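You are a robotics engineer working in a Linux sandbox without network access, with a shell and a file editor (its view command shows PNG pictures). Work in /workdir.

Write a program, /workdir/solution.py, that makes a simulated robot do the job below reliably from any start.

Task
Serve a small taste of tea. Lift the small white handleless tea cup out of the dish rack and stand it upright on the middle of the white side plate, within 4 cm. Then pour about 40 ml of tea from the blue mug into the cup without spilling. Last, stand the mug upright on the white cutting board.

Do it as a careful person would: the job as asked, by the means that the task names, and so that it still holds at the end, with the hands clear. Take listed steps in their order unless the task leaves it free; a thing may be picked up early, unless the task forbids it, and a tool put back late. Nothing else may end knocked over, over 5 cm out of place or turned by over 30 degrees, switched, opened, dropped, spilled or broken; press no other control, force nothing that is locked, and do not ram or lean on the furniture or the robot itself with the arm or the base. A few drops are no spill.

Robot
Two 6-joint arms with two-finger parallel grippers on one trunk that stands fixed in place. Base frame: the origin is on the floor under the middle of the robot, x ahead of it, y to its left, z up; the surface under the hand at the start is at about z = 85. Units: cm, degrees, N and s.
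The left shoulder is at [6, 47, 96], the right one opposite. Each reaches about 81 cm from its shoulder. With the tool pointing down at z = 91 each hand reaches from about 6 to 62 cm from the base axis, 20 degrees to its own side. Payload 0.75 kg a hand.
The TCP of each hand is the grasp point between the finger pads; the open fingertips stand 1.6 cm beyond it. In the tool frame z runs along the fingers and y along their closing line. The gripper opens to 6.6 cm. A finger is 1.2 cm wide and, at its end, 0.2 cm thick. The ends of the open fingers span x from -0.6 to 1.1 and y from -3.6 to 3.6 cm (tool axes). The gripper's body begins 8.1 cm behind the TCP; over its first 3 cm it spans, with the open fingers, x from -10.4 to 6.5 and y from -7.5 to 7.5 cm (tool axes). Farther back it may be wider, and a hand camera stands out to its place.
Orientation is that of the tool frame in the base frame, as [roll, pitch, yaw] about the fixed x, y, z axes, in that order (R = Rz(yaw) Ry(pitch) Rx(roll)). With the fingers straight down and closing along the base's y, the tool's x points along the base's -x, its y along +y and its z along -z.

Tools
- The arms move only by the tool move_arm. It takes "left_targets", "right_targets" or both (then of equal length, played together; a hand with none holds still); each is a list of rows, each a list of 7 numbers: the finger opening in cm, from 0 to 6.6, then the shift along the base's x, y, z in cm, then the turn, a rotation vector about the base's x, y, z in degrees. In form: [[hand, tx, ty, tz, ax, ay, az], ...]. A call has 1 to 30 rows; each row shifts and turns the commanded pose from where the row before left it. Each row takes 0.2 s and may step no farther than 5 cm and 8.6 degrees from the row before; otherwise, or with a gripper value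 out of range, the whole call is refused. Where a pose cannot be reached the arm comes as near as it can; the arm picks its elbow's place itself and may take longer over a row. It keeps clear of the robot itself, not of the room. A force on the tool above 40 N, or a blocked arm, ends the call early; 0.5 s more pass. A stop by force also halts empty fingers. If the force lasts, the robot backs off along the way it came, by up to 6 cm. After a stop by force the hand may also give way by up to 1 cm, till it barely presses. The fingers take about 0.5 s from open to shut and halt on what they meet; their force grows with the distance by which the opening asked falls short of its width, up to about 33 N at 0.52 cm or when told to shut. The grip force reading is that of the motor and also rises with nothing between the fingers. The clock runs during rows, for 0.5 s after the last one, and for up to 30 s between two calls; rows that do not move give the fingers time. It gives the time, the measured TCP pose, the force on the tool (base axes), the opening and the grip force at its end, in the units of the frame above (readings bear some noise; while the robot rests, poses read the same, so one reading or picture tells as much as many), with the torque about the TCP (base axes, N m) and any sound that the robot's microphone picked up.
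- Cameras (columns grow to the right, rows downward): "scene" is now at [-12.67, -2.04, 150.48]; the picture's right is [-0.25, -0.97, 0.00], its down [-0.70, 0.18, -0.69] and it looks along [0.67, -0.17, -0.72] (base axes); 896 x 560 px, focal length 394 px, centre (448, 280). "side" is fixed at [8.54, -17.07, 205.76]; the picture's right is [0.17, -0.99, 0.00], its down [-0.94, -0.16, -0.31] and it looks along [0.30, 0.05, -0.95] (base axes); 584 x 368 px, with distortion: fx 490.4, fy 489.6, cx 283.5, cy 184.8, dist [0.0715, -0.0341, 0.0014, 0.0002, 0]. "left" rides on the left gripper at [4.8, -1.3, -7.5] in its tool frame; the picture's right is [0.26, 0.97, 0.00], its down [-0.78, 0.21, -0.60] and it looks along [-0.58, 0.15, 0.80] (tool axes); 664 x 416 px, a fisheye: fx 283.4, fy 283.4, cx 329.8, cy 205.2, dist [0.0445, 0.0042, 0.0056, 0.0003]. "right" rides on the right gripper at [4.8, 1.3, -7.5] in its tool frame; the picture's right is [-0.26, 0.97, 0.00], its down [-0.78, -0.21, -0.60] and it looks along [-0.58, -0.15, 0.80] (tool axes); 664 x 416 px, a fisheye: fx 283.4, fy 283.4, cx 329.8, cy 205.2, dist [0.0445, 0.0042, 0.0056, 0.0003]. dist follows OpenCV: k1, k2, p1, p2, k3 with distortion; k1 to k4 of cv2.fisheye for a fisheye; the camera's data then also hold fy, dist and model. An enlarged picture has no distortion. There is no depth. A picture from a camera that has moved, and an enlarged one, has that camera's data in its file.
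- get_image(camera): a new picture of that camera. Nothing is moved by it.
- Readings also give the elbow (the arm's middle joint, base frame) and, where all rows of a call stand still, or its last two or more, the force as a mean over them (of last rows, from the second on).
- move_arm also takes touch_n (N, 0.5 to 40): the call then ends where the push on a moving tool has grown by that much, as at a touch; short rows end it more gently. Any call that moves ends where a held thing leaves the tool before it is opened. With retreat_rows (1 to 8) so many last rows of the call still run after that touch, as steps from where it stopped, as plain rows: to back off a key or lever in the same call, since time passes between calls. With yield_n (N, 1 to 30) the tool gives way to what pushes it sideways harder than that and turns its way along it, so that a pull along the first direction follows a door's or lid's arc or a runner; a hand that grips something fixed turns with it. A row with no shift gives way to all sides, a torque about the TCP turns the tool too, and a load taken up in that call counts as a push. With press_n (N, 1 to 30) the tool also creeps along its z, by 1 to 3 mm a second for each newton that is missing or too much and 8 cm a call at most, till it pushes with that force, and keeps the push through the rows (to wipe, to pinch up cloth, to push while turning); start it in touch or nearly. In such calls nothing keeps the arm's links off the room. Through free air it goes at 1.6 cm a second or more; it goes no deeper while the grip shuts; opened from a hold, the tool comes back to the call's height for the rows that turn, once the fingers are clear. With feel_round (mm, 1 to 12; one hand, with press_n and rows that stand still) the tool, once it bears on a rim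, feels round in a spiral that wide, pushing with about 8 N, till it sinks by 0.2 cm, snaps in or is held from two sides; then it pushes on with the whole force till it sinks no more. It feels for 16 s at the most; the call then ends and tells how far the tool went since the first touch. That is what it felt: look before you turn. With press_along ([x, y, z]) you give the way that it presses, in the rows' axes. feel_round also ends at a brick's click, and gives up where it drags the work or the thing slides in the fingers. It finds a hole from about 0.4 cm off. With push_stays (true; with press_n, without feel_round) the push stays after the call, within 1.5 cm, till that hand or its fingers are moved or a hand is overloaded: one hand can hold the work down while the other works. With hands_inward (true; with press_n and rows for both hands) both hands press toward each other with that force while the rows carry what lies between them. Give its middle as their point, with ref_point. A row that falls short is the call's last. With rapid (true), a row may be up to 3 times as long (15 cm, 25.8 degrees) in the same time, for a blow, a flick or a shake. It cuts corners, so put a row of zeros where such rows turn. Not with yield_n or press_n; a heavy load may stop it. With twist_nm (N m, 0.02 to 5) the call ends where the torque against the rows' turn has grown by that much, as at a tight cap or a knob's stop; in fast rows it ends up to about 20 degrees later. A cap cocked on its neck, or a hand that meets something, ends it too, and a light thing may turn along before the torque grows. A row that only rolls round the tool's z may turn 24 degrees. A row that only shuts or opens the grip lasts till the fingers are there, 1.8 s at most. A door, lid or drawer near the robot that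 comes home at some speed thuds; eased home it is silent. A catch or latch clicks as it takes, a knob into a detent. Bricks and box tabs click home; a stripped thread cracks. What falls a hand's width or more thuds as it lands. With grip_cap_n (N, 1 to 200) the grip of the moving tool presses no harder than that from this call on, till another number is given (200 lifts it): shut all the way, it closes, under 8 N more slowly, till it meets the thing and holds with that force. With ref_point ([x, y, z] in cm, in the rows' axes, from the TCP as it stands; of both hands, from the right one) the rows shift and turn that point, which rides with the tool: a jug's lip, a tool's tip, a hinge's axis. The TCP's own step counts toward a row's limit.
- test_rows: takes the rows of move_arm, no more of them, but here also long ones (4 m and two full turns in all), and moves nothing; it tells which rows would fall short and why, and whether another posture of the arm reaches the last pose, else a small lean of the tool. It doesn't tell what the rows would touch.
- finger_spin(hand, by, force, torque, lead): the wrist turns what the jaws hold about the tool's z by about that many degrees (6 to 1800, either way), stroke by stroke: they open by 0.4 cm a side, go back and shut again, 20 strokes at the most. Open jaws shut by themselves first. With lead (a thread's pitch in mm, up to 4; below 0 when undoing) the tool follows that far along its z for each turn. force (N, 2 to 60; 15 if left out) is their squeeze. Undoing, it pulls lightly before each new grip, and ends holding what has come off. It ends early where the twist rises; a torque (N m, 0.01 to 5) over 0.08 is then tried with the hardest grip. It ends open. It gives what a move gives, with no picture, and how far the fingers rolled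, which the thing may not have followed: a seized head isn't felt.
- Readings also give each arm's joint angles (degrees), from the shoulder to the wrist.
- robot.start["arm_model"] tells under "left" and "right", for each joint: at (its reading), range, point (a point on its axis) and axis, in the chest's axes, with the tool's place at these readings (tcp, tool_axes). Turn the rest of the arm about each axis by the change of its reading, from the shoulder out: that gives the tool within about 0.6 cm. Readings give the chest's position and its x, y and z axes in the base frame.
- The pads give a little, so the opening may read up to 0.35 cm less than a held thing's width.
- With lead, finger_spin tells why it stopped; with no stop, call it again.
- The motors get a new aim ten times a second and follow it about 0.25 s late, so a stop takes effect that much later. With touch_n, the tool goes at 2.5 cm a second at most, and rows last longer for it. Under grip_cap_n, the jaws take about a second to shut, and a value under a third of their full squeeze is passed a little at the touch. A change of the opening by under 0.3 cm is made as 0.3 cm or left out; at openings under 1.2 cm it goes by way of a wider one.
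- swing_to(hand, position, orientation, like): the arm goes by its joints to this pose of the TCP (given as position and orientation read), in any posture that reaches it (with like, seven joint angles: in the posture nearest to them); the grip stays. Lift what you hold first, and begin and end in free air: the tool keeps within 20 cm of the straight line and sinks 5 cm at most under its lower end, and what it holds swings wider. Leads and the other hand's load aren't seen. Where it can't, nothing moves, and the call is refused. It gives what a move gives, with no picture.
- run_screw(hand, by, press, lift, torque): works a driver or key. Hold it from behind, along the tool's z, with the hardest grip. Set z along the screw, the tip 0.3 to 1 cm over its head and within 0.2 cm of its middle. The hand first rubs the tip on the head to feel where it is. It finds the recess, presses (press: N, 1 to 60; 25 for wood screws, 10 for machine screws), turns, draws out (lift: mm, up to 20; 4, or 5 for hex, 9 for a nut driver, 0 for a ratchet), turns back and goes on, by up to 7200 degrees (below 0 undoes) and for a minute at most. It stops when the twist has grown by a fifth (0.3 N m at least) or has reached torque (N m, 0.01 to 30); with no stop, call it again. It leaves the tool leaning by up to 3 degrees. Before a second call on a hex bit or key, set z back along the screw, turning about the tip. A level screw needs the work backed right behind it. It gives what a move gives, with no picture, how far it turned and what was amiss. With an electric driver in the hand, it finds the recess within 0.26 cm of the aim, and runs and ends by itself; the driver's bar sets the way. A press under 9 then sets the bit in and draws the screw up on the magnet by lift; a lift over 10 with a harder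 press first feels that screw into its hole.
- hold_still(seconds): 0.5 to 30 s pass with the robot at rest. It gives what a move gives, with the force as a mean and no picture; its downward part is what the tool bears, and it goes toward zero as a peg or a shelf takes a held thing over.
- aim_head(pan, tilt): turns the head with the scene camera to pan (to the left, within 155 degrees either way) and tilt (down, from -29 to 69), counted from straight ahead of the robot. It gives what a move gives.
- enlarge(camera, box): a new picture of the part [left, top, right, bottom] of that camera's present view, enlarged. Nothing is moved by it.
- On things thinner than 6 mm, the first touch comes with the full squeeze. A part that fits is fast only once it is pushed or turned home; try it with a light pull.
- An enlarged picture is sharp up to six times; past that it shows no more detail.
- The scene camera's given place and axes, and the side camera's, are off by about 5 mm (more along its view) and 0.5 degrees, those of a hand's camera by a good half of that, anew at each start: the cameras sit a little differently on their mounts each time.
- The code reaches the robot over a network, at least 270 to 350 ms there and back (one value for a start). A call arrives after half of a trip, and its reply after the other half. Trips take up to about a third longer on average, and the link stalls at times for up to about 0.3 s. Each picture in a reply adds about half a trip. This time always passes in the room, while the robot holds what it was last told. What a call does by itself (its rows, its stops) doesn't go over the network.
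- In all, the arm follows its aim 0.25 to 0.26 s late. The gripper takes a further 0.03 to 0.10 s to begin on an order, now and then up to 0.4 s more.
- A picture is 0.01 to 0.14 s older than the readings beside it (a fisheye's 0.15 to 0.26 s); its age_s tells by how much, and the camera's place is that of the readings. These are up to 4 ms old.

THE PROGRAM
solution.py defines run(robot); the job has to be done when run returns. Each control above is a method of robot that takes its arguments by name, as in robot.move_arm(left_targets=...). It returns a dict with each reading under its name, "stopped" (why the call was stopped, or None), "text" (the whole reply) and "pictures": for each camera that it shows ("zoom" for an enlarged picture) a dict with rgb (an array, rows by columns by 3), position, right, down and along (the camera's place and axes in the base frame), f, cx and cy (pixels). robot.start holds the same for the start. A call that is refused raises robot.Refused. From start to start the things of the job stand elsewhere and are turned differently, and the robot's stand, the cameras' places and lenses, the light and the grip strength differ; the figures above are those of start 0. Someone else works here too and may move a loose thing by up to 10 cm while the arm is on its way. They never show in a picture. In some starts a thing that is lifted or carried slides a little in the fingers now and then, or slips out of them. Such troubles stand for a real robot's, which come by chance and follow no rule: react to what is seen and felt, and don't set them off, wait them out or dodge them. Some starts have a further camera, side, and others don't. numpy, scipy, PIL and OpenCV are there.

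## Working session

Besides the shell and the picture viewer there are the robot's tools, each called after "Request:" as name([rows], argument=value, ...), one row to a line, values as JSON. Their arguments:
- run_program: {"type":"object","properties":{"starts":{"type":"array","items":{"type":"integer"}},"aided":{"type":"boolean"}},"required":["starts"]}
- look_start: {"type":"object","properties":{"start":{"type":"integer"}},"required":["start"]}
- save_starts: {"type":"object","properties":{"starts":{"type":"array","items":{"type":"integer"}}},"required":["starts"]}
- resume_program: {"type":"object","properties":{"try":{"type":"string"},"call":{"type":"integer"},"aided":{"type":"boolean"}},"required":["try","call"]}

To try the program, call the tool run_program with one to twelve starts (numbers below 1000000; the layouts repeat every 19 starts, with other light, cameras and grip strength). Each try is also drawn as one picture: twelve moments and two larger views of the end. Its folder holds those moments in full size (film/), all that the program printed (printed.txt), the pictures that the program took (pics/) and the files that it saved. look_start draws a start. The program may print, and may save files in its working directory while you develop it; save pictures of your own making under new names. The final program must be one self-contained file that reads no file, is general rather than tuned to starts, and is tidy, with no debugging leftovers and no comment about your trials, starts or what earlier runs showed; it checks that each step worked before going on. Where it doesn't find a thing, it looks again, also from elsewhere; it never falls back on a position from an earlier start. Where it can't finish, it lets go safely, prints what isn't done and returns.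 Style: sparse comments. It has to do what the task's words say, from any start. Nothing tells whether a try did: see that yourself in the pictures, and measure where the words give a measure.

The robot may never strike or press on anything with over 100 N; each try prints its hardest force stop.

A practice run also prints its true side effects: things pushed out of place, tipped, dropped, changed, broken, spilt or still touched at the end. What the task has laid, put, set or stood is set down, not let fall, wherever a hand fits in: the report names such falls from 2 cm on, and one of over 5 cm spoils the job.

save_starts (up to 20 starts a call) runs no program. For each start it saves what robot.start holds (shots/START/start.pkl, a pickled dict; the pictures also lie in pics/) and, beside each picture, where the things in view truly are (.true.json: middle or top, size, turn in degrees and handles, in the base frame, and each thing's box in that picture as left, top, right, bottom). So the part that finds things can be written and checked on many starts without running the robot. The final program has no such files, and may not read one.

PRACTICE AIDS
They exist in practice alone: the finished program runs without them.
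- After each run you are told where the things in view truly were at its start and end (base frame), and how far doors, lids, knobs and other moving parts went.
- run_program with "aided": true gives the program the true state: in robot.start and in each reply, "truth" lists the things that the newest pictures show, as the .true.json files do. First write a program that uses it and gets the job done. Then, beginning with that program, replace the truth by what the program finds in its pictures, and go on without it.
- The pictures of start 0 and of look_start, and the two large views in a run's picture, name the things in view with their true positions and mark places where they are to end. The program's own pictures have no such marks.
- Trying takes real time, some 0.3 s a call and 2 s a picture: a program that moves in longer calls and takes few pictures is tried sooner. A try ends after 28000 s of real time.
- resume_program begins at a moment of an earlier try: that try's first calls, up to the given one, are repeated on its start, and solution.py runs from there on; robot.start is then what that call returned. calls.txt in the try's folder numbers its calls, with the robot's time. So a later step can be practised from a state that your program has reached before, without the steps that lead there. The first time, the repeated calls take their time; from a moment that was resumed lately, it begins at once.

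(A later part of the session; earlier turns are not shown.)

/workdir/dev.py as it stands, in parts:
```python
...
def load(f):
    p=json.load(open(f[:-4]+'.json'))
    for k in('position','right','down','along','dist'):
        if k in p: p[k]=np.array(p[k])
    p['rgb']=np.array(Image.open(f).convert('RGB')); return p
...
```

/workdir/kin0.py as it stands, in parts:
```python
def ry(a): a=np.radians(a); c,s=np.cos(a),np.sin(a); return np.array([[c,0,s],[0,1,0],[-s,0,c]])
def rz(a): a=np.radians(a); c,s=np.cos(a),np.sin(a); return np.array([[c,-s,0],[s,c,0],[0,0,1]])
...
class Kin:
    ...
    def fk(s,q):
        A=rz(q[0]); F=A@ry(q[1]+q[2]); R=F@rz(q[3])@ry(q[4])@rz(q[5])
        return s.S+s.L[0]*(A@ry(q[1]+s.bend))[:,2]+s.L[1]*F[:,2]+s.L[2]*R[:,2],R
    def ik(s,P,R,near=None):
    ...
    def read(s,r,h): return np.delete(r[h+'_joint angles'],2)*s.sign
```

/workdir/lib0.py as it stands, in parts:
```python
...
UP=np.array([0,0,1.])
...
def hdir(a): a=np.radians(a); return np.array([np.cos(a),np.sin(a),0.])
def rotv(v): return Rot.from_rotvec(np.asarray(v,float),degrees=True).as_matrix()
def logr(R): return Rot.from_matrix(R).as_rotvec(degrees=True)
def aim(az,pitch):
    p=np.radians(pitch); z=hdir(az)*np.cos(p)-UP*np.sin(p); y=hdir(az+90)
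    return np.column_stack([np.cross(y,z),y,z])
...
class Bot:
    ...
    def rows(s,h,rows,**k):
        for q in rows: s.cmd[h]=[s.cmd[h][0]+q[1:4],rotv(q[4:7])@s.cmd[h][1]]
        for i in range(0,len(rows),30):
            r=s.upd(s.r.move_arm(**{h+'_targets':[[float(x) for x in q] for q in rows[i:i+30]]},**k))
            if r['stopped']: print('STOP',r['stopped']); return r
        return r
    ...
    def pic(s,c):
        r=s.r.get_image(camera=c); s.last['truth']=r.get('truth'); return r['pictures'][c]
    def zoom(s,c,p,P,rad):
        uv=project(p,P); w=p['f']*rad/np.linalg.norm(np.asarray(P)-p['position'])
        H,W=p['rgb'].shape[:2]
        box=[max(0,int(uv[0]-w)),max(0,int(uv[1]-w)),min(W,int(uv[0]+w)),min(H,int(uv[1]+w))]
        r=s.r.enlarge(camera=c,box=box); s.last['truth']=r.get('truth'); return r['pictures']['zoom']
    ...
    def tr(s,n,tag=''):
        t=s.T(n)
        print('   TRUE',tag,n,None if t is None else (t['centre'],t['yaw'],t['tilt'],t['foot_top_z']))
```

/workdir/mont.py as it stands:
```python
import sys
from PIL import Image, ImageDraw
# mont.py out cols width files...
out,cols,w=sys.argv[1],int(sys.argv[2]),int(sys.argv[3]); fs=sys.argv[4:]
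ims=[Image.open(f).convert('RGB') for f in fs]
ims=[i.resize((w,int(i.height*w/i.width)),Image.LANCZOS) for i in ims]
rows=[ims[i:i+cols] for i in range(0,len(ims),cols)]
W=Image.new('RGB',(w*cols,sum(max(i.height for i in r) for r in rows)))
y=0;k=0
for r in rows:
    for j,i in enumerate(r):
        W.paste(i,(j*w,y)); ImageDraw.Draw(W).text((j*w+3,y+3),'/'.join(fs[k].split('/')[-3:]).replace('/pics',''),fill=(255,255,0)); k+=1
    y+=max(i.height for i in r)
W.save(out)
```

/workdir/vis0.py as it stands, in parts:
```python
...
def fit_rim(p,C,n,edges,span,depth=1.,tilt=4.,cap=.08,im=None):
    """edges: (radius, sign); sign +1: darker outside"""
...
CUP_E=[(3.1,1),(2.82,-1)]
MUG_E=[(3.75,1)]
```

```bash
cd /workdir; cat > arm1.py <<'E'
class Arm(Kin):
    def __init__(s,b,h):
        Kin.__init__(s,b.r.start,h); s.b=b; s.h=h; s.edge=np.zeros(6); s.gain=np.ones(6); s.grip=6.6
    @property
    def q(s): return s.read(s.b.last,s.h)
    @property
    def pose(s): return s.b.pose(s.h)
    def slack(s,q):
        g=np.hypot(*(s.L[0]*ry(q[1]+s.bend)[:,2]+s.L[1]*ry(q[1]+q[2])[:,2])[:2])/60
        return s.gain*[.12,.25+1.05*g,.35,.15,.15,.15],np.array([0,1.2*g,1.2*g,0,0,0])
    def drive(s,qs,**k):
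        q0=s.q; edge=s.edge.copy(); anchor=q0.copy(); rows=[]
        def order(q): h,sag=s.slack(q); return s.fk(q+h*edge-sag)
        P0,R0=order(q0)
        for q in qs:
            m=np.abs(q-anchor)>.13; edge[m]=np.sign(q-anchor)[m]; anchor[m]=q[m]
            P,R=order(q); d=P-P0; a=logr(R@R0.T); n=int(max(np.linalg.norm(d)/4.9,np.linalg.norm(a)/8.5))+1
            rows+=[[s.grip,*(d/n),*(a/n)]]*n; P0,R0=P,R
        r=s.b.rows(s.h,rows+[[s.grip,0,0,0,0,0,0]],**k)
        flip=(edge*s.edge<0)&(np.abs(qs[-1]-q0).max()<12)
        short=(qs[-1]-s.q)*edge
        for j in(1,2):
            if flip[j]: s.gain[j]=np.clip(s.gain[j]+.6*(short[j]-.1)/(2*s.slack(q0)[0][j]/s.gain[j]),.6,1.7)
        s.edge=edge
        return r
    def path(s,poses,v,w):
        P0,R0=s.pose; q=s.q; qs=[]
        for P,R in poses:
            a=logr(R@R0.T); n=max(1,int(np.ceil(max(np.linalg.norm(P-P0)/v,np.linalg.norm(a)/w))))
            for t in np.arange(1,n+1)/n:
                q=s.ik(P0+(P-P0)*t,rotv(a*t)@R0,q); assert q is not None,'reach'; qs.append(q)
            P0,R0=P,R
        return qs
    def go(s,P,R=None,v=2.5,w=6,tol=.25,grip=None,via=(),tag=''):
        if grip is not None: s.grip=grip
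        R=s.pose[1] if R is None else R; P=np.array(P,float); es=[]
        for i in range(5):
            r=s.drive(s.path(list(via)+[(P,R)],v,w)); via=()
            e=s.pose[0]-P; es.append(e)
            if r['stopped'] or np.linalg.norm(e)<tol: break
        print(f"{tag} t={r['time']} {s.h} at",s.pose[0],'err',*es,logr(s.pose[1]@R.T).round(1),'gain',s.gain[1:3],'q',s.q.round().astype(int),'open',r[s.h+'_opening'])
        return r
    def hand(s,g): s.grip=g; return s.b.hand(s.h,g)
    def lower(s,most=4,step=.35):
        P,R=s.pose; lag=0
        for i in range(int(most/step)):
            P0=s.pose[0]; r=s.drive([s.ik(np.r_[P[:2],P0[2]-step],R,s.q)])
            d=P0[2]-s.pose[0][2]; print('   down',round(d,2),s.pose[0],r[s.h+'_wrist_force'])
            lag=max(0,lag+step-d-.08)
            if lag>.5: return True
def pinch(out,lean,flip):
    """tool axes for a pinch at the rim point in direction out"""
    y=hdir(out)*flip; R=np.column_stack([np.cross(y,-UP),y,-UP]); return R@ry(-lean)
E
cat > e4.py <<'E'
CUP='small tea cup'
def run(robot):
    b=Bot(robot); A=Arm(b,'right')
    robot.aim_head(pan=0,tilt=45)
    p=b.pic('scene')
    c=np.array([58,-7.8,96.7]); az=50; R=aim(az,48); z=R[:,2]; X=hdir(0)
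    def grasp(c): return c+hdir(az+90)*2.5+hdir(az)*.4-UP*1.2
    G=grasp(c)
    L=c+UP*4.5-hdir(az)*4
    A.go(L,R,via=[(L-X*10+UP*2,R)],tol=.5)
    q=b.pic('right'); zq=b.zoom('right',q,c,5.5)
    c,n,ql=fit_rim(zq,c,UP,CUP_E,2.5,2,5); print('FIT',c,n*57.3,ql)
    G=grasp(c)
    A.go(G+UP*3.5-hdir(az)*1.2,R,grip=2.6,v=1)
    b.pic('right')
    A.go(G,R,v=.6)
    q=b.pic('right'); b.tr(CUP)
    A.hand(0)
    q=b.pic('right'); b.tr(CUP)
    A.go(G+UP*7.2,R,v=.8)
    q=b.pic('right'); b.zoom('scene',p,c+UP*12,16); b.tr(CUP);b.tr('dish rack')
    A.go(G+UP*7.2-X*11,R,v=1,tol=1)
    q=b.pic('right'); b.tr(CUP)
    c2=np.array([35,9.1,92.6]); az=60; R=aim(az,48)
    G=grasp(c2)
    A.go(G+UP*1.5,R,via=[(G+UP*11,R)],v=2)
    b.pic('right'); b.tr(CUP)
    A.lower(); b.tr(CUP)
    A.go(A.pose[0]+UP*.0,R,tol=1)
    A.hand(2.6); b.tr(CUP)
    A.go(A.pose[0]-hdir(az)*1.5+UP*7,v=1,tol=1); b.tr(CUP)
    # mug
    m=np.array([32.2,-12.5,94.5])-1.9*hdir(132); out=222
    R=pinch(out,0,-1); print(R)
    A.go(m+UP*7,R,via=[(np.array([33,-8,106]),aim(60,70))],grip=6.6,tol=.5)
    q=b.pic('right'); zq=b.zoom('right',q,m,6)
    m,n,ql=fit_rim(zq,m,UP,MUG_E,2.5,2,5); print('FIT',m,n*57.3,ql)
    G=m+hdir(out)*3.65-UP*2
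    A.go(G+UP*4.5,R,grip=3); A.go(G,R,v=.8); b.tr('mug'); A.hand(0); b.pic('right'); b.tr('mug')
    A.go(G+UP*3,R,v=.5); b.pic('right'); b.tr('mug')
    robot.hold_still(seconds=5); b.pic('right'); b.tr('mug')
E
cat lib0.py kin0.py vis0.py arm1.py e4.py > solution.py
```

```text
(no output)
```

Request:
run_program(starts=[0], aided=true)

```text
start 0: the program ran to its end; ended at 78 s after 45 calls; force stops 0; side effects: tea mug is still touched; picture: runs/007_start0/film.png
truly, at the start (base frame, cm): small tea cup middle [58.0, -7.8, 93.2], turned -90.0 degrees; side plate top [35.0, 9.1, 85.6], turned 176.0 degrees; mug middle [32.2, -12.5, 89.7], turned 132.0 degrees; board top [38.1, -39.7, 86.1], turned -94.0 degrees; beaded rice bowl middle [62.1, -16.3, 123.6], turned -60.0 degrees; plastic board middle [38.1, -39.7, 85.5], turned -94.0 degrees; dish rack middle [63.0, -4.3, 106.0], turned -90.0 degrees; beaded rice bowl middle [60.3, -17.8, 92.8], turned -90.0 degrees
truly, at the end (base frame, cm): small tea cup middle [35.6, 8.9, 89.1], turned -65.0 degrees; side plate top [35.0, 9.1, 85.6], turned 176.0 degrees; mug middle [32.0, -12.2, 93.2], turned 141.0 degrees; board top [38.1, -39.7, 86.1], turned -94.0 degrees; plastic board middle [38.1, -39.7, 85.5], turned -94.0 degrees; side plate middle [35.0, 9.1, 86.0], turned 176.0 degrees; beaded rice bowl middle [60.2, -17.9, 92.8], turned -90.0 degrees; cream soup bowl middle [60.0, 1.3, 96.4], turned -90.0 degrees; cream soup bowl middle [60.0, 1.4, 97.8], turned -90.0 degrees; cream soup bowl middle [60.0, 1.4, 95.1], turned -90.0 degrees; cream soup bowl middle [60.1, 1.4, 93.7], turned -90.0 degrees; cream soup bowl middle [60.0, 1.4, 92.4], turned -90.0 degrees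; dish rack middle [62.8, -4.4, 106.0], turned -90.0 degrees; patterned side plate middle [68.9, -7.1, 94.5], turned -99.0 degrees; beaded rice bowl middle [62.0, -16.4, 123.6], turned -60.0 degrees
truly, parts that move: rice cooker heat dial turns from 210 (shut) to 0 (open) degrees: 210 at the start, 210 to 210 on the way, 210 at the end
)
grip 0.91 33.2 [1.8, 2.2, 14.6] [55.79 -5.59 95.62]
   TRUE  small tea cup ([57.7, -8.0, 93.3], -92.0, 3, [89.7, 97.0])
 t=28.0 right at [ 56.05  -5.76 102.62] err [-0.59 -0.61 -3.13] [ 0.06 -0.13  0.14] [ 0.1 -0.  -0.2] gain [1.19 1.7 ] q [ 37  34  56  12  49 -17] open 0.62
   TRUE  small tea cup ([58.3, -7.7, 100.1], -83.0, 10, [95.9, 104.3])
   TRUE  dish rack ([62.8, -4.4, 106.0], -90.0, 0, [85.0, 127.0])
 t=32.6 right at [ 44.77  -5.72 102.2 ] err [-0.22 -0.09 -0.28] [-0.2  0.  -0. ] gain [1.19 1.7 ] q [46 16 86  4 37 -7] open 0.61
   TRUE  small tea cup ([47.1, -7.7, 99.6], -83.0, 10, [95.4, 103.8])
 t=40.2 right at [32.99 10.57 92.71] err [-0.07  0.23 -0.39] [-0.12  0.17  0.42] [-0.04 -0.13 -0.19] [-0.1  0.2 -0.3] gain [1.11 1.7 ] q [66 35 74 -8 30 12] open 0.6
   TRUE  small tea cup ([35.8, 8.9, 89.9], -73.0, 10, [85.8, 94.1])
   down 0.25 [33.04 10.49 92.46] [2.1, 3.3, 5.2]
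   down 0.24 [33.09 10.67 92.22] [4.1, 8.4, 8.6]
   down 0.03 [33.01 10.67 92.19] [2.9, 7.2, 6.4]
   down 0.04 [32.93 10.69 92.15] [0.8, 4.8, 7.1]
   TRUE  small tea cup ([35.8, 9.0, 89.5], -72.0, 10, [85.3, 93.8])
 t=47.3 right at [32.95 10.65 92.16] err [ 0.02 -0.04  0.01] [-0.1  0.3 -0.3] gain [1.11 1.43] q [66 35 74 -9 29 13] open 0.6
grip 2.6 0.2 [-3.5, -8.4, -1.9] [32.92 10.64 92.16]
   TRUE  small tea cup ([35.6, 8.9, 89.1], -64.0, 0, [85.6, 92.6])
 t=52.6 right at [32.21  9.25 99.07] err [ 0.04 -0.09 -0.09] [0.2 0.3 0.1] gain [1.06 1.43] q [66 28 73 -6 38 10] open 2.6
   TRUE  small tea cup ([35.6, 8.9, 89.1], -65.0, 0, [85.6, 92.6])
[[-0.67  0.74  0.  ]
 [ 0.74  0.67  0.  ]
 [ 0.    0.   -1.  ]]
 t=59.1 right at [ 33.73 -13.85 101.6 ] err [0.26 0.06 0.1 ] [-0.1  0.1 -0.4] gain [1.06 1.43] q [50 15 79  0 86 98] open 6.6
FIT [ 33.65 -13.37  95.3 ] [ 1.97  2.5  57.21] 0.9166666666666666
 t=62.1 right at [ 30.88 -16.01  97.87] err [-0.06 -0.2   0.07] [-0.1  0.1  0.1] gain [1.06 1.43] q [51  9 94  0 77 99] open 3.0
 t=64.4 right at [ 30.9  -15.65  93.24] err [-0.04  0.16 -0.06] [-0.1  0.1  0.2] gain [0.91 1.43] q [52 12 99  0 69 99] open 3.0
   TRUE  mug ([32.2, -12.5, 89.7], 132.0, 0, [85.0, 94.5])
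grip 0.53 32.9 [4.6, 3.7, 7.2] [ 31.01 -15.68  93.08]
   TRUE  mug ([32.3, -12.2, 89.8], 136.0, 0, [85.0, 94.5])
 t=70.5 right at [ 30.98 -15.86  96.35] err [-0.13 -0.08 -0.37] [ 0.04 -0.05  0.05] [-0.2  0.2  0.1] gain [1.  1.6] q [51 10 96  0 74 99] open 0.49
   TRUE  mug ([31.9, -12.2, 92.9], 141.0, 2, [88.0, 97.8])
   TRUE  mug ([32.0, -12.2, 93.2], 141.0, 2, [88.2, 98.1])
```

```bash
cd /workdir; head -8 runs/007_start0/printed.txt | cut -c1-250; python3 mont.py pics/a.png 4 420 $(ls runs/007_start0/pics/*.png | grep -v -E "000_|side" | tail -n +4); tail -12 runs/007_start0/calls.txt
```

```text
 t=7.5 right at [ 55.46 -10.76 101.28] err [ 0.11  0.11 -0.5 ] [0.03 0.1  0.08] [ 0.  -0.1 -0.1] gain [0.99 1.17] q [ 32  26  71  17  43 -26] open 6.6
FIT [57.65 -7.54 96.48] [-0.26  1.52 57.28] 0.9333333333333333
 t=10.8 right at [55.22 -6.65 98.76] err [ 0.   -0.1  -0.02] [ 0.1 -0.2 -0.1] gain [1.01 1.46] q [ 37  32  67  14  40 -21] open 2.6
 t=19.9 right at [56.04 -5.57 95.93] err [0.11 0.17 0.69] [0.19 0.16 0.65] [0.18 0.14 0.65] [0.15 0.11 0.66] [0.05 0.06 0.65] [ 0.4 -0.6 -0.4] gain [1.01 1.67] q [ 37  36  66  14  37 -21] open 2.56
   TRUE  small tea cup ([57.9, -7.9, 93.2], -90.0, 0, [89.7, 96.7])
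grip 0.91 33.2 [1.8, 2.2, 14.6] [55.79 -5.59 95.62]
   TRUE  small tea cup ([57.7, -8.0, 93.3], -92.0, 3, [89.7, 97.0])
 t=28.0 right at [ 56.05  -5.76 102.62] err [-0.59 -0.61 -3.13] [ 0.06 -0.13  0.14] [ 0.1 -0.  -0.2] gain [1.19 1.7 ] q [ 37  34  56  12  49 -17] open 0.62
34 59.1 s move_arm
35 59.5 s get_image
36 60.1 s enlarge
37 62.1 s move_arm
38 64.4 s move_arm
39 66.2 s move_arm
40 66.6 s get_image
41 69.3 s move_arm
42 70.5 s move_arm
43 70.9 s get_image
44 76.9 s hold_still
45 77.3 s get_image
```

View /workdir/pics/a.png

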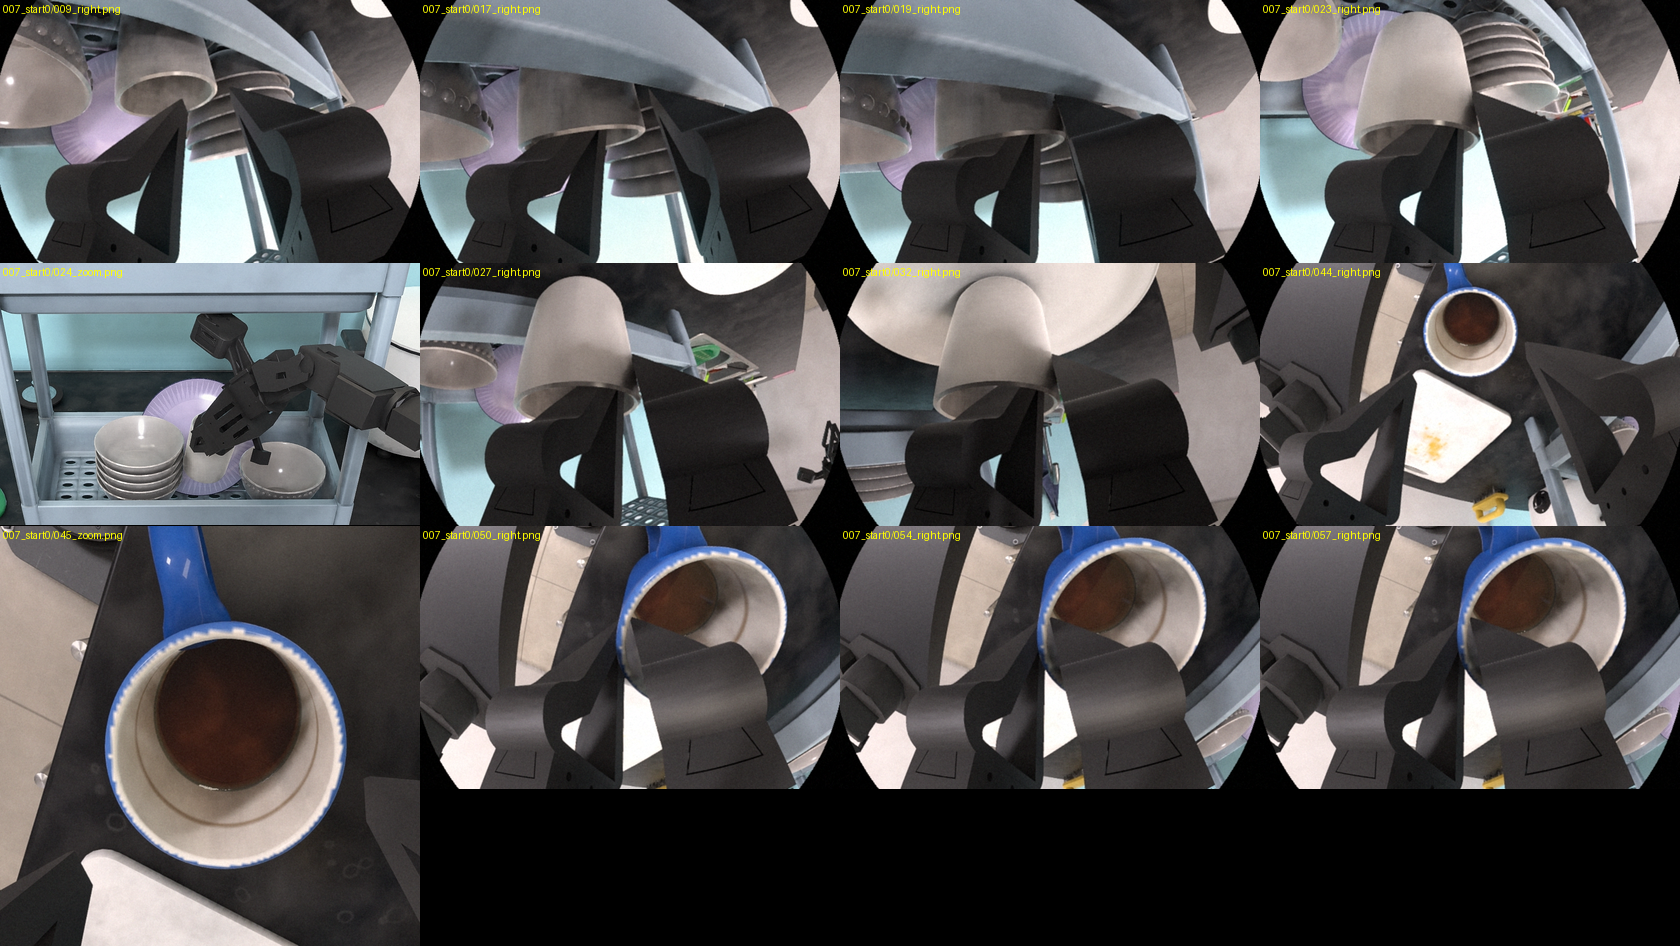

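```bash
cd /workdir; cat > e5.py <<'E'
CUP='small tea cup'
def run(robot):
    if 'arm_model' not in robot.start:
        print(list(robot.start)); robot.start['arm_model']=pickle.load(open('/workdir/shots/0/start.pkl','rb'))['arm_model']
    b=Bot(robot); A=Arm(b,'right')
    p=b.pic('scene')
    m=np.array([32.2,-12.5,94.5])-1.9*hdir(132); out=42
    R=pinch(out,0,1)
    A.go(m+UP*7,R,via=[(np.array([33,-8,106]),aim(60,70))],grip=6.6,tol=.5)
    q=b.pic('right'); zq=b.zoom('right',q,m,6)
    m,n,ql=fit_rim(zq,m,UP,[(3.8,1)],2.5,2,5); print('FIT',m,n*57.3,ql)
    G=m+hdir(out)*3.65-UP*2.2
    A.go(G+UP*4.5,R,grip=3); A.go(G,R,v=.8); b.tr('mug'); A.hand(0); b.pic('right'); b.tr('mug')
    A.go(G+UP*4,R,v=.5); b.pic('right'); b.tr('mug')
    c=np.array([35.6,8.9,92.6]); azp=265
    def pose(th,back,up):
        M=rz(azp)@ry(th); lip=c-hdir(azp)*back+UP*up
        return lip+M@np.array([-7.45,0,-2.2]),M@pinch(180,0,1)
    A.go(G+UP*9,R,v=1,tol=2)
    A.go(*pose(35,1,7),v=1.5,w=4,via=[pose(20,-3,10)]); b.tr('mug')
    for th in range(50,84,3):
        A.go(*pose(th,.7,1.3+2.4/np.tan(np.radians(th))),v=.5,w=1,tag=str(th),tol=.4)
        b.zoom('scene',p,c+UP*1,7); b.tr('mug')
        q=b.pic('right')
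        if th in(59,71,80): b.zoom('right',q,c,4)
    A.go(*pose(40,1,5),v=1,w=3); b.zoom('scene',p,c,7); q=b.pic('right'); b.zoom('right',q,c,4)
E
cat lib0.py kin0.py vis0.py arm1.py e5.py > solution.py; sed -n 28,34p runs/007_start0/calls.txt
```

```text
28 43.3 s move_arm
29 44.6 s move_arm
30 46.0 s move_arm
31 47.3 s move_arm
32 49.9 s move_arm
33 52.6 s move_arm
34 59.1 s move_arm
```

Request:
resume_program(try="007_start0", call=33, aided=true)

```text
start 0: the program crashed; ended at 76 s after 13 calls; force stops 0; side effects: tea mug is still touched; picture: runs/008_start0/film.png
truly, at the start (base frame, cm): small tea cup middle [58.0, -7.8, 93.2], turned -90.0 degrees; side plate top [35.0, 9.1, 85.6], turned 176.0 degrees; mug middle [32.2, -12.5, 89.7], turned 132.0 degrees; board top [38.1, -39.7, 86.1], turned -94.0 degrees; beaded rice bowl middle [62.1, -16.3, 123.6], turned -60.0 degrees; plastic board middle [38.1, -39.7, 85.5], turned -94.0 degrees; dish rack middle [63.0, -4.3, 106.0], turned -90.0 degrees; beaded rice bowl middle [60.3, -17.8, 92.8], turned -90.0 degrees
truly, at the end (base frame, cm): small tea cup middle [35.6, 8.9, 89.1], turned -65.0 degrees; side plate top [35.0, 9.1, 85.6], turned 176.0 degrees; mug middle [32.3, -12.2, 98.7], turned 133.0 degrees; board top [38.1, -39.7, 86.1], turned -94.0 degrees; side plate middle [35.0, 9.1, 86.0], turned 176.0 degrees; beaded rice bowl middle [60.2, -17.9, 92.8], turned -90.0 degrees; cream soup bowl middle [60.0, 1.4, 97.8], turned -90.0 degrees; cream soup bowl middle [60.0, 1.3, 96.4], turned -90.0 degrees; dish rack middle [62.8, -4.4, 106.0], turned -90.0 degrees; cream soup bowl middle [60.0, 1.4, 95.1], turned -90.0 degrees; cream soup bowl middle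 [60.1, 1.4, 93.7], turned -90.0 degrees; cream soup bowl middle [60.0, 1.4, 92.4], turned -90.0 degrees; plastic board middle [38.1, -39.7, 85.5], turned -94.0 degrees; beaded rice bowl middle [62.0, -16.4, 123.6], turned -60.0 degrees; patterned side plate middle [68.9, -7.1, 94.5], turned -99.0 degrees
truly, parts that move: rice cooker heat dial turns from 210 (shut) to 0 (open) degrees: 210 at the start, 210 to 210 on the way, 210 at the end
 t=60.9 right at [ 33.45 -13.95 101.77] err [0.08 0.06 1.59] [-0.02 -0.04  0.27] [-0.  -0.1  0. ] gain [0.91 1.  ] q [50 14 80  0 86 98] open 6.6
FIT [ 33.67 -13.42  95.16] [ 2.07  2.03 57.23] 0.9333333333333333
 t=63.9 right at [ 36.35 -10.87  97.39] err [-0.03  0.11 -0.07] [ 0.2  0.1 -0.1] gain [0.87 0.99] q [50 23 74  0 82 98] open 3.0
 t=66.2 right at [ 36.43 -11.04  93.03] err [ 0.05 -0.06  0.07] [-0.  -0.1 -0.1] gain [0.87 0.85] q [50 25 80  0 75 98] open 3.0
   TRUE  mug ([32.2, -12.5, 89.7], 132.0, 0, [85.0, 94.5])
grip 0.39 32.5 [2.7, 4.5, 11.2] [ 36.44 -11.05  92.98]
   TRUE  mug ([32.3, -12.3, 89.8], 132.0, 1, [85.0, 94.6])
 t=72.7 right at [ 36.49 -10.99  96.95] err [ 0.05 -0.18 -0.82] [ 0.11 -0.01 -0.01] [-0.2  0.1 -0.1] gain [1.03 1.14] q [50 24 74  0 82 98] open 0.37
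   TRUE  mug ([32.4, -12.1, 93.7], 132.0, 1, [88.9, 98.5])
 t=75.7 right at [ 36.39 -10.98 101.95] err [ 0.01 -0.   -0.01] [-0.1  0.2 -0.1] gain [1.03 1.14] q [50 23 66  0 91 98] open 0.37
Traceback (most recent call last):
  File "solution.py", line 227, in run
    A.go(*pose(35,1,7),v=1.5,w=4,via=[pose(20,-3,10)]); b.tr('mug')
    ~~~~^^^^^^^^^^^^^^^^^^^^^^^^^^^^^^^^^^^^^^^^^^^^^^
  File "solution.py", line 192, in go
    r=s.drive(s.path(list(via)+[(P,R)],v,w)); via=()
              ~~~~~~^^^^^^^^^^^^^^^^^^^^^^^
  File "solution.py", line 185, in path
    q=s.ik(P0+(P-P0)*t,rotv(a*t)@R0,q); assert q is not None,'reach'; qs.append(q)
                                               ^^^^^^^^^^^^^
AssertionError: reach
```

```bash
cd /workdir; cat > e5.py <<'E'
CUP='small tea cup'
def take(b,A,m,out,flip,via=()):
    R=pinch(out,0,flip)
    A.go(m+UP*7,R,via=via,grip=6.6,tol=.5)
    q=b.pic(A.h); zq=b.zoom(A.h,q,m,6)
    m,n,ql=fit_rim(zq,m,UP,[(3.8,1)],2.5,2,5); print('FIT',m,n*57.3,ql)
    G=m+hdir(out)*3.65-UP*2.2
    A.go(G+UP*4.5,R,grip=3); A.go(G,R,v=.8); b.tr('mug'); A.hand(0); b.pic(A.h); b.tr('mug')
    A.go(G+UP*2.5,R,v=.5); b.pic(A.h); b.tr('mug')
    return G,R
def run(robot):
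    b=Bot(robot); A=Arm(b,'right'); B=Arm(b,'left')
    p=b.pic('scene')
    m=np.array([32.2,-12.5,94.5])-1.9*hdir(132)
    G,R=take(b,A,m,222,-1,[(np.array([33,-8,106]),aim(60,70))])
    m=np.array([30.5,-6,94.5])
    A.go(m+hdir(290)*3.65+UP*.3,pinch(290,0,-1),v=1.5); A.lower(); A.hand(3); b.pic('right'); b.tr('mug')
    A.go(A.pose[0]+UP*8,tol=2); A.go([30,-35,112],aim(20,85),tol=2)
    G,R=take(b,B,m,115,-1,[(np.array([30,15,110]),aim(-10,90))])
    c=np.array([35.6,8.9,92.6]); azp=105
    def pose(th,back,up):
        M=rz(azp)@ry(th); lip=c-hdir(azp)*back+UP*up
        return lip+M@np.array([-7.45,0,-2.2]),M@pinch(180,0,-1)
    B.go(G+UP*5,R,v=1,tol=2)
    m=np.array([33,-2,99.5])
    B.go(*pose(20,5,6),v=1.5,w=5,via=[(np.array([30,-1,97.5]),pinch(200,0,-1)),(np.array([33,-3.5,97.5]),pinch(250,10,-1))]); b.pic('left'); b.tr('mug')
    B.go(*pose(40,2,5),v=1,w=3); b.pic('left'); b.tr('mug')
    for th in range(50,84,3):
        B.go(*pose(th,.7,1.3+2.4/np.tan(np.radians(th))),v=.5,w=1,tag=str(th),tol=.4)
        b.zoom('scene',p,c+UP*1,7); b.tr('mug')
        q=b.pic('left')
        if th in(59,71,80): b.zoom('left',q,c,4)
    B.go(*pose(40,2,5),v=1,w=3); b.zoom('scene',p,c,7); q=b.pic('left'); b.zoom('left',q,c,4)
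E
cat lib0.py kin0.py vis0.py arm1.py e5.py > solution.py
```

```text
(no output)
```

Request:
resume_program(try="007_start0", call=33, aided=true)

```text
start 0: the program crashed; ended at 94 s after 25 calls; force stops 0; side effects: none; picture: runs/009_start0/film.png
truly, at the start (base frame, cm): small tea cup middle [58.0, -7.8, 93.2], turned -90.0 degrees; side plate top [35.0, 9.1, 85.6], turned 176.0 degrees; mug middle [32.2, -12.5, 89.7], turned 132.0 degrees; board top [38.1, -39.7, 86.1], turned -94.0 degrees; beaded rice bowl middle [62.1, -16.3, 123.6], turned -60.0 degrees; plastic board middle [38.1, -39.7, 85.5], turned -94.0 degrees; dish rack middle [63.0, -4.3, 106.0], turned -90.0 degrees; beaded rice bowl middle [60.3, -17.8, 92.8], turned -90.0 degrees
truly, at the end (base frame, cm): small tea cup middle [35.6, 8.9, 89.1], turned -65.0 degrees; side plate top [35.0, 9.1, 85.6], turned 176.0 degrees; mug middle [28.7, -6.8, 89.7], turned -156.0 degrees; board top [38.1, -39.7, 86.1], turned -94.0 degrees; plastic board middle [38.1, -39.7, 85.5], turned -94.0 degrees; beaded rice bowl middle [62.0, -16.4, 123.6], turned -60.0 degrees; beaded rice bowl middle [60.2, -17.9, 92.8], turned -90.0 degrees
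 0.03] [-0.1  0.2  0. ] gain [1.   0.71] q [50 14 80  0 86 98] open 6.6
FIT [ 33.66 -13.42  95.15] [ 1.96  2.34 57.22] 0.9416666666666667
 t=66.4 right at [ 30.9  -15.83  97.22] err [0.01 0.11 0.54] [-0.04  0.03 -0.23] [-0.1  0.1 -0.3] gain [0.91 0.71] q [ 51  10  95   0  76 100] open 3.0
 t=68.6 right at [ 30.91 -15.85  93.07] err [-0.03  0.01  0.12] [-0.1  0.1  0.3] gain [0.91 0.71] q [ 51  12 100   0  68  99] open 3.0
   TRUE  mug ([32.2, -12.5, 89.7], 132.0, 0, [85.0, 94.5])
grip 0.49 33.0 [-5.7, -8.2, 1.5] [ 30.98 -15.94  93.  ]
   TRUE  mug ([32.3, -12.4, 89.8], 134.0, 0, [85.0, 94.5])
 t=74.5 right at [ 30.88 -15.88  95.49] err [-0.03 -0.12 -0.65] [-0.06 -0.02  0.04] [-0.1 -0.1 -0. ] gain [1.15 0.75] q [51 10 97  0 73 99] open 0.45
   TRUE  mug ([31.9, -12.3, 92.2], 137.0, 2, [87.3, 97.1])
 t=78.6 right at [31.73 -9.37 94.58] err [-0.02  0.06 -0.22] [-0.   0.6 -0.4] gain [1.15 0.75] q [55 22 82  0 77 36] open 0.45
   down 0.37 [31.79 -9.26 94.21] [-2.3, -2.5, 0.2]
   down 0.18 [31.67 -9.21 94.03] [12.9, 16.0, -2.8]
   down 0.5 [31.73 -9.49 93.53] [2.3, 4.6, 2.5]
   down 0.58 [31.69 -9.57 92.95] [-9.6, -13.8, -5.7]
   down 0.02 [31.88 -9.31 92.93] [3.6, 4.9, 7.7]
   down 0.0 [31.88 -9.3  92.93] [7.3, 8.8, 11.8]
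grip 2.96 0.1 [3.8, 5.6, 4.9] [31.85 -9.31 92.71]
   TRUE  mug ([28.7, -6.8, 89.7], -156.0, 0, [85.0, 94.5])
 t=90.3 right at [ 31.78  -9.25 101.41] err [-0.07  0.06  0.7 ] [ 0.6 -0.4  0.1] gain [1.12 1.1 ] q [55 19 73  1 87 36] open 2.96
 t=93.8 right at [ 29.93 -34.95 112.02] err [-0.07  0.05  0.02] [-0.1 -0.   0.1] gain [1.12 1.1 ] q [ 27 -19  99  -1  96   7] open 2.96
Traceback (most recent call last):
  File "solution.py", line 226, in run
    G,R=take(b,B,m,115,-1,[(np.array([30,15,110]),aim(-10,90))])
        ~~~~^^^^^^^^^^^^^^^^^^^^^^^^^^^^^^^^^^^^^^^^^^^^^^^^^^^^
  File "solution.py", line 211, in take
    A.go(m+UP*7,R,via=via,grip=6.6,tol=.5)
    ~~~~^^^^^^^^^^^^^^^^^^^^^^^^^^^^^^^^^^
  File "solution.py", line 192, in go
    r=s.drive(s.path(list(via)+[(P,R)],v,w)); via=()
              ~~~~~~^^^^^^^^^^^^^^^^^^^^^^^
  File "solution.py", line 185, in path
    q=s.ik(P0+(P-P0)*t,rotv(a*t)@R0,q); assert q is not None,'reach'; qs.append(q)
                                               ^^^^^^^^^^^^^
AssertionError: reach
```

```bash
cd /workdir; ls; ls runs; cat lib0.py kin0.py
```

```text
arm1.py
dev.py
e1.py
e2.py
e3.py
e4.py
e5.py
kin0.py
lib0.py
mont.py
pics
runs
shots
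solution.py
start0
t.py
tab.py
vis0.py
002_start0
003_start0
004_start0
005_start0
006_start0
006_start1
006_start2
007_start0
008_start0
009_start0
import numpy as np, cv2, pickle
from scipy.spatial.transform import Rotation as Rot
np.set_printoptions(precision=2,suppress=True,linewidth=200)
UP=np.array([0,0,1.])
def unit(v): v=np.asarray(v,float); return v/np.linalg.norm(v)
def hdir(a): a=np.radians(a); return np.array([np.cos(a),np.sin(a),0.])
def rotv(v): return Rot.from_rotvec(np.asarray(v,float),degrees=True).as_matrix()
def logr(R): return Rot.from_matrix(R).as_rotvec(degrees=True)
def aim(az,pitch):
    p=np.radians(pitch); z=hdir(az)*np.cos(p)-UP*np.sin(p); y=hdir(az+90)
    return np.column_stack([np.cross(y,z),y,z])
def project(p,P):
    d=np.asarray(P,float)-p['position']
    x,y,z=d@np.asarray(p['right']),d@np.asarray(p['down']),d@np.asarray(p['along'])
    if p.get('model')=='fisheye':
        r=np.hypot(x,y)+1e-9; t=np.arctan2(r,z); k=p['dist']
        s=t*(1+k[0]*t**2+k[1]*t**4+k[2]*t**6+k[3]*t**8)/r
    else: s=1/z
    return np.stack([p['cx']+p['f']*x*s,p['cy']+p.get('fy',p['f'])*y*s],-1)
class Bot:
    def __init__(s,robot):
        s.r=robot; s.last=dict(robot.start); s.grip={h:s.last[h+'_opening'] for h in('left','right')}
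        s.grip={h:min(6.6,max(0,g)) for h,g in s.grip.items()}
        s.cmd={h:list(s.pose(h)) for h in('left','right')}
    def upd(s,r): s.last.update(r); return r
    def pose(s,h): return np.array(s.last[h+'_position']),Rot.from_euler('xyz',s.last[h+'_orientation'],degrees=True).as_matrix()
    def rows(s,h,rows,**k):
        for q in rows: s.cmd[h]=[s.cmd[h][0]+q[1:4],rotv(q[4:7])@s.cmd[h][1]]
        for i in range(0,len(rows),30):
            r=s.upd(s.r.move_arm(**{h+'_targets':[[float(x) for x in q] for q in rows[i:i+30]]},**k))
            if r['stopped']: print('STOP',r['stopped']); return r
        return r
    def go(s,h,P=None,R=None,grip=None,v=3.,w=7.,fix=0,tag='',**k):
        if grip is not None: s.grip[h]=grip
        P0,R0=s.pose(h)
        P=P0 if P is None else np.array(P,float); R=R0 if R is None else R
        for it in range(fix+1):
            P0,R0=s.pose(h); d=P-P0; a=logr(R@R0.T)
            n=max(1,int(np.ceil(max(np.linalg.norm(d)/v,np.linalg.norm(a)/w))))
            r=s.rows(h,[[s.grip[h],*(d/n),*(a/n)]]*n+[[s.grip[h],0,0,0,0,0,0]],**k)
            P1,R1=s.pose(h)
            print(f"{tag} t={r['time']} {h} at",P1,'err',P1-P,'lag',P1-s.cmd[h][0],logr(R1@s.cmd[h][1].T).round(1),'F',r[h+'_wrist_force'],'q',np.delete(r[h+'_joint angles'],2).round().astype(int),'open',r[h+'_opening'],r[h+'_finger_force'])
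            if r['stopped']: break
        return r
    def hand(s,h,g,n=3,**k):
        s.grip[h]=g; r=s.rows(h,[[g,0,0,0,0,0,0]]*n,**k); print('grip',r[h+'_opening'],r[h+'_finger_force'],r[h+'_wrist_force'],s.pose(h)[0]); return r
    def pic(s,c):
        r=s.r.get_image(camera=c); s.last['truth']=r.get('truth'); return r['pictures'][c]
    def zoom(s,c,p,P,rad):
        uv=project(p,P); w=p['f']*rad/np.linalg.norm(np.asarray(P)-p['position'])
        H,W=p['rgb'].shape[:2]
        box=[max(0,int(uv[0]-w)),max(0,int(uv[1]-w)),min(W,int(uv[0]+w)),min(H,int(uv[1]+w))]
        r=s.r.enlarge(camera=c,box=box); s.last['truth']=r.get('truth'); return r['pictures']['zoom']
    def T(s,n):
        for t in s.last['truth']:
            if t['name']==n: return t
    def tr(s,n,tag=''):
        t=s.T(n)
        print('   TRUE',tag,n,None if t is None else (t['centre'],t['yaw'],t['tilt'],t['foot_top_z']))
def ry(a): a=np.radians(a); c,s=np.cos(a),np.sin(a); return np.array([[c,0,s],[0,1,0],[-s,0,c]])
def rz(a): a=np.radians(a); c,s=np.cos(a),np.sin(a); return np.array([[c,-s,0],[s,c,0],[0,0,1]])
def wrap(a): return (a+180)%360-180
class Kin:
    def __init__(s,start,h):
        m=start['arm_model'][h]; p=np.array(m['point']); s.S=p[1]+start['chest position']
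        s.sg=np.sign(m['axis'][0][2]); s.sign=np.array([s.sg,1,1,s.sg,1,s.sg])
        s.L=[np.linalg.norm(p[3]-p[1]),np.linalg.norm(p[5]-p[3]),np.linalg.norm(m['tcp']-p[5])]
        u=p[3]-p[1]; s.bend=np.degrees(np.arctan2(u@hdir(s.sg*m['at'][0]),u[2]))-m['at'][1]
    def fk(s,q):
        A=rz(q[0]); F=A@ry(q[1]+q[2]); R=F@rz(q[3])@ry(q[4])@rz(q[5])
        return s.S+s.L[0]*(A@ry(q[1]+s.bend))[:,2]+s.L[1]*F[:,2]+s.L[2]*R[:,2],R
    def ik(s,P,R,near=None):
        w=P-s.L[2]*R[:,2]-s.S; d=np.linalg.norm(w); a,b=s.L[:2]
        c=(d*d-a*a-b*b)/(2*a*b)
        if c>1: return None
        e=np.arccos(c); q1=np.degrees(np.arctan2(w[1],w[0]))
        up=np.degrees(np.arctan2(np.hypot(w[0],w[1]),w[2])-np.arctan2(b*np.sin(e),a+b*np.cos(e)))
        q2=up-s.bend; q3=np.degrees(e)+s.bend
        M=(rz(q1)@ry(q2+q3)).T@R
        q5=np.degrees(np.arccos(np.clip(M[2,2],-1,1))); q4=np.degrees(np.arctan2(M[1,2],M[0,2])); q6=np.degrees(np.arctan2(M[2,1],-M[2,0]))
        sols=[np.array([q1,q2,q3,q4,q5,q6]),np.array([q1,q2,q3,q4+180,-q5,q6+180])]
        near=np.zeros(6)+[0,0,0,0,45,0] if near is None else near
        sols=[near+wrap(q-near) for q in sols]
        return min(sols,key=lambda q:np.abs(q-near).sum())
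    def read(s,r,h): return np.delete(r[h+'_joint angles'],2)*s.sign
```

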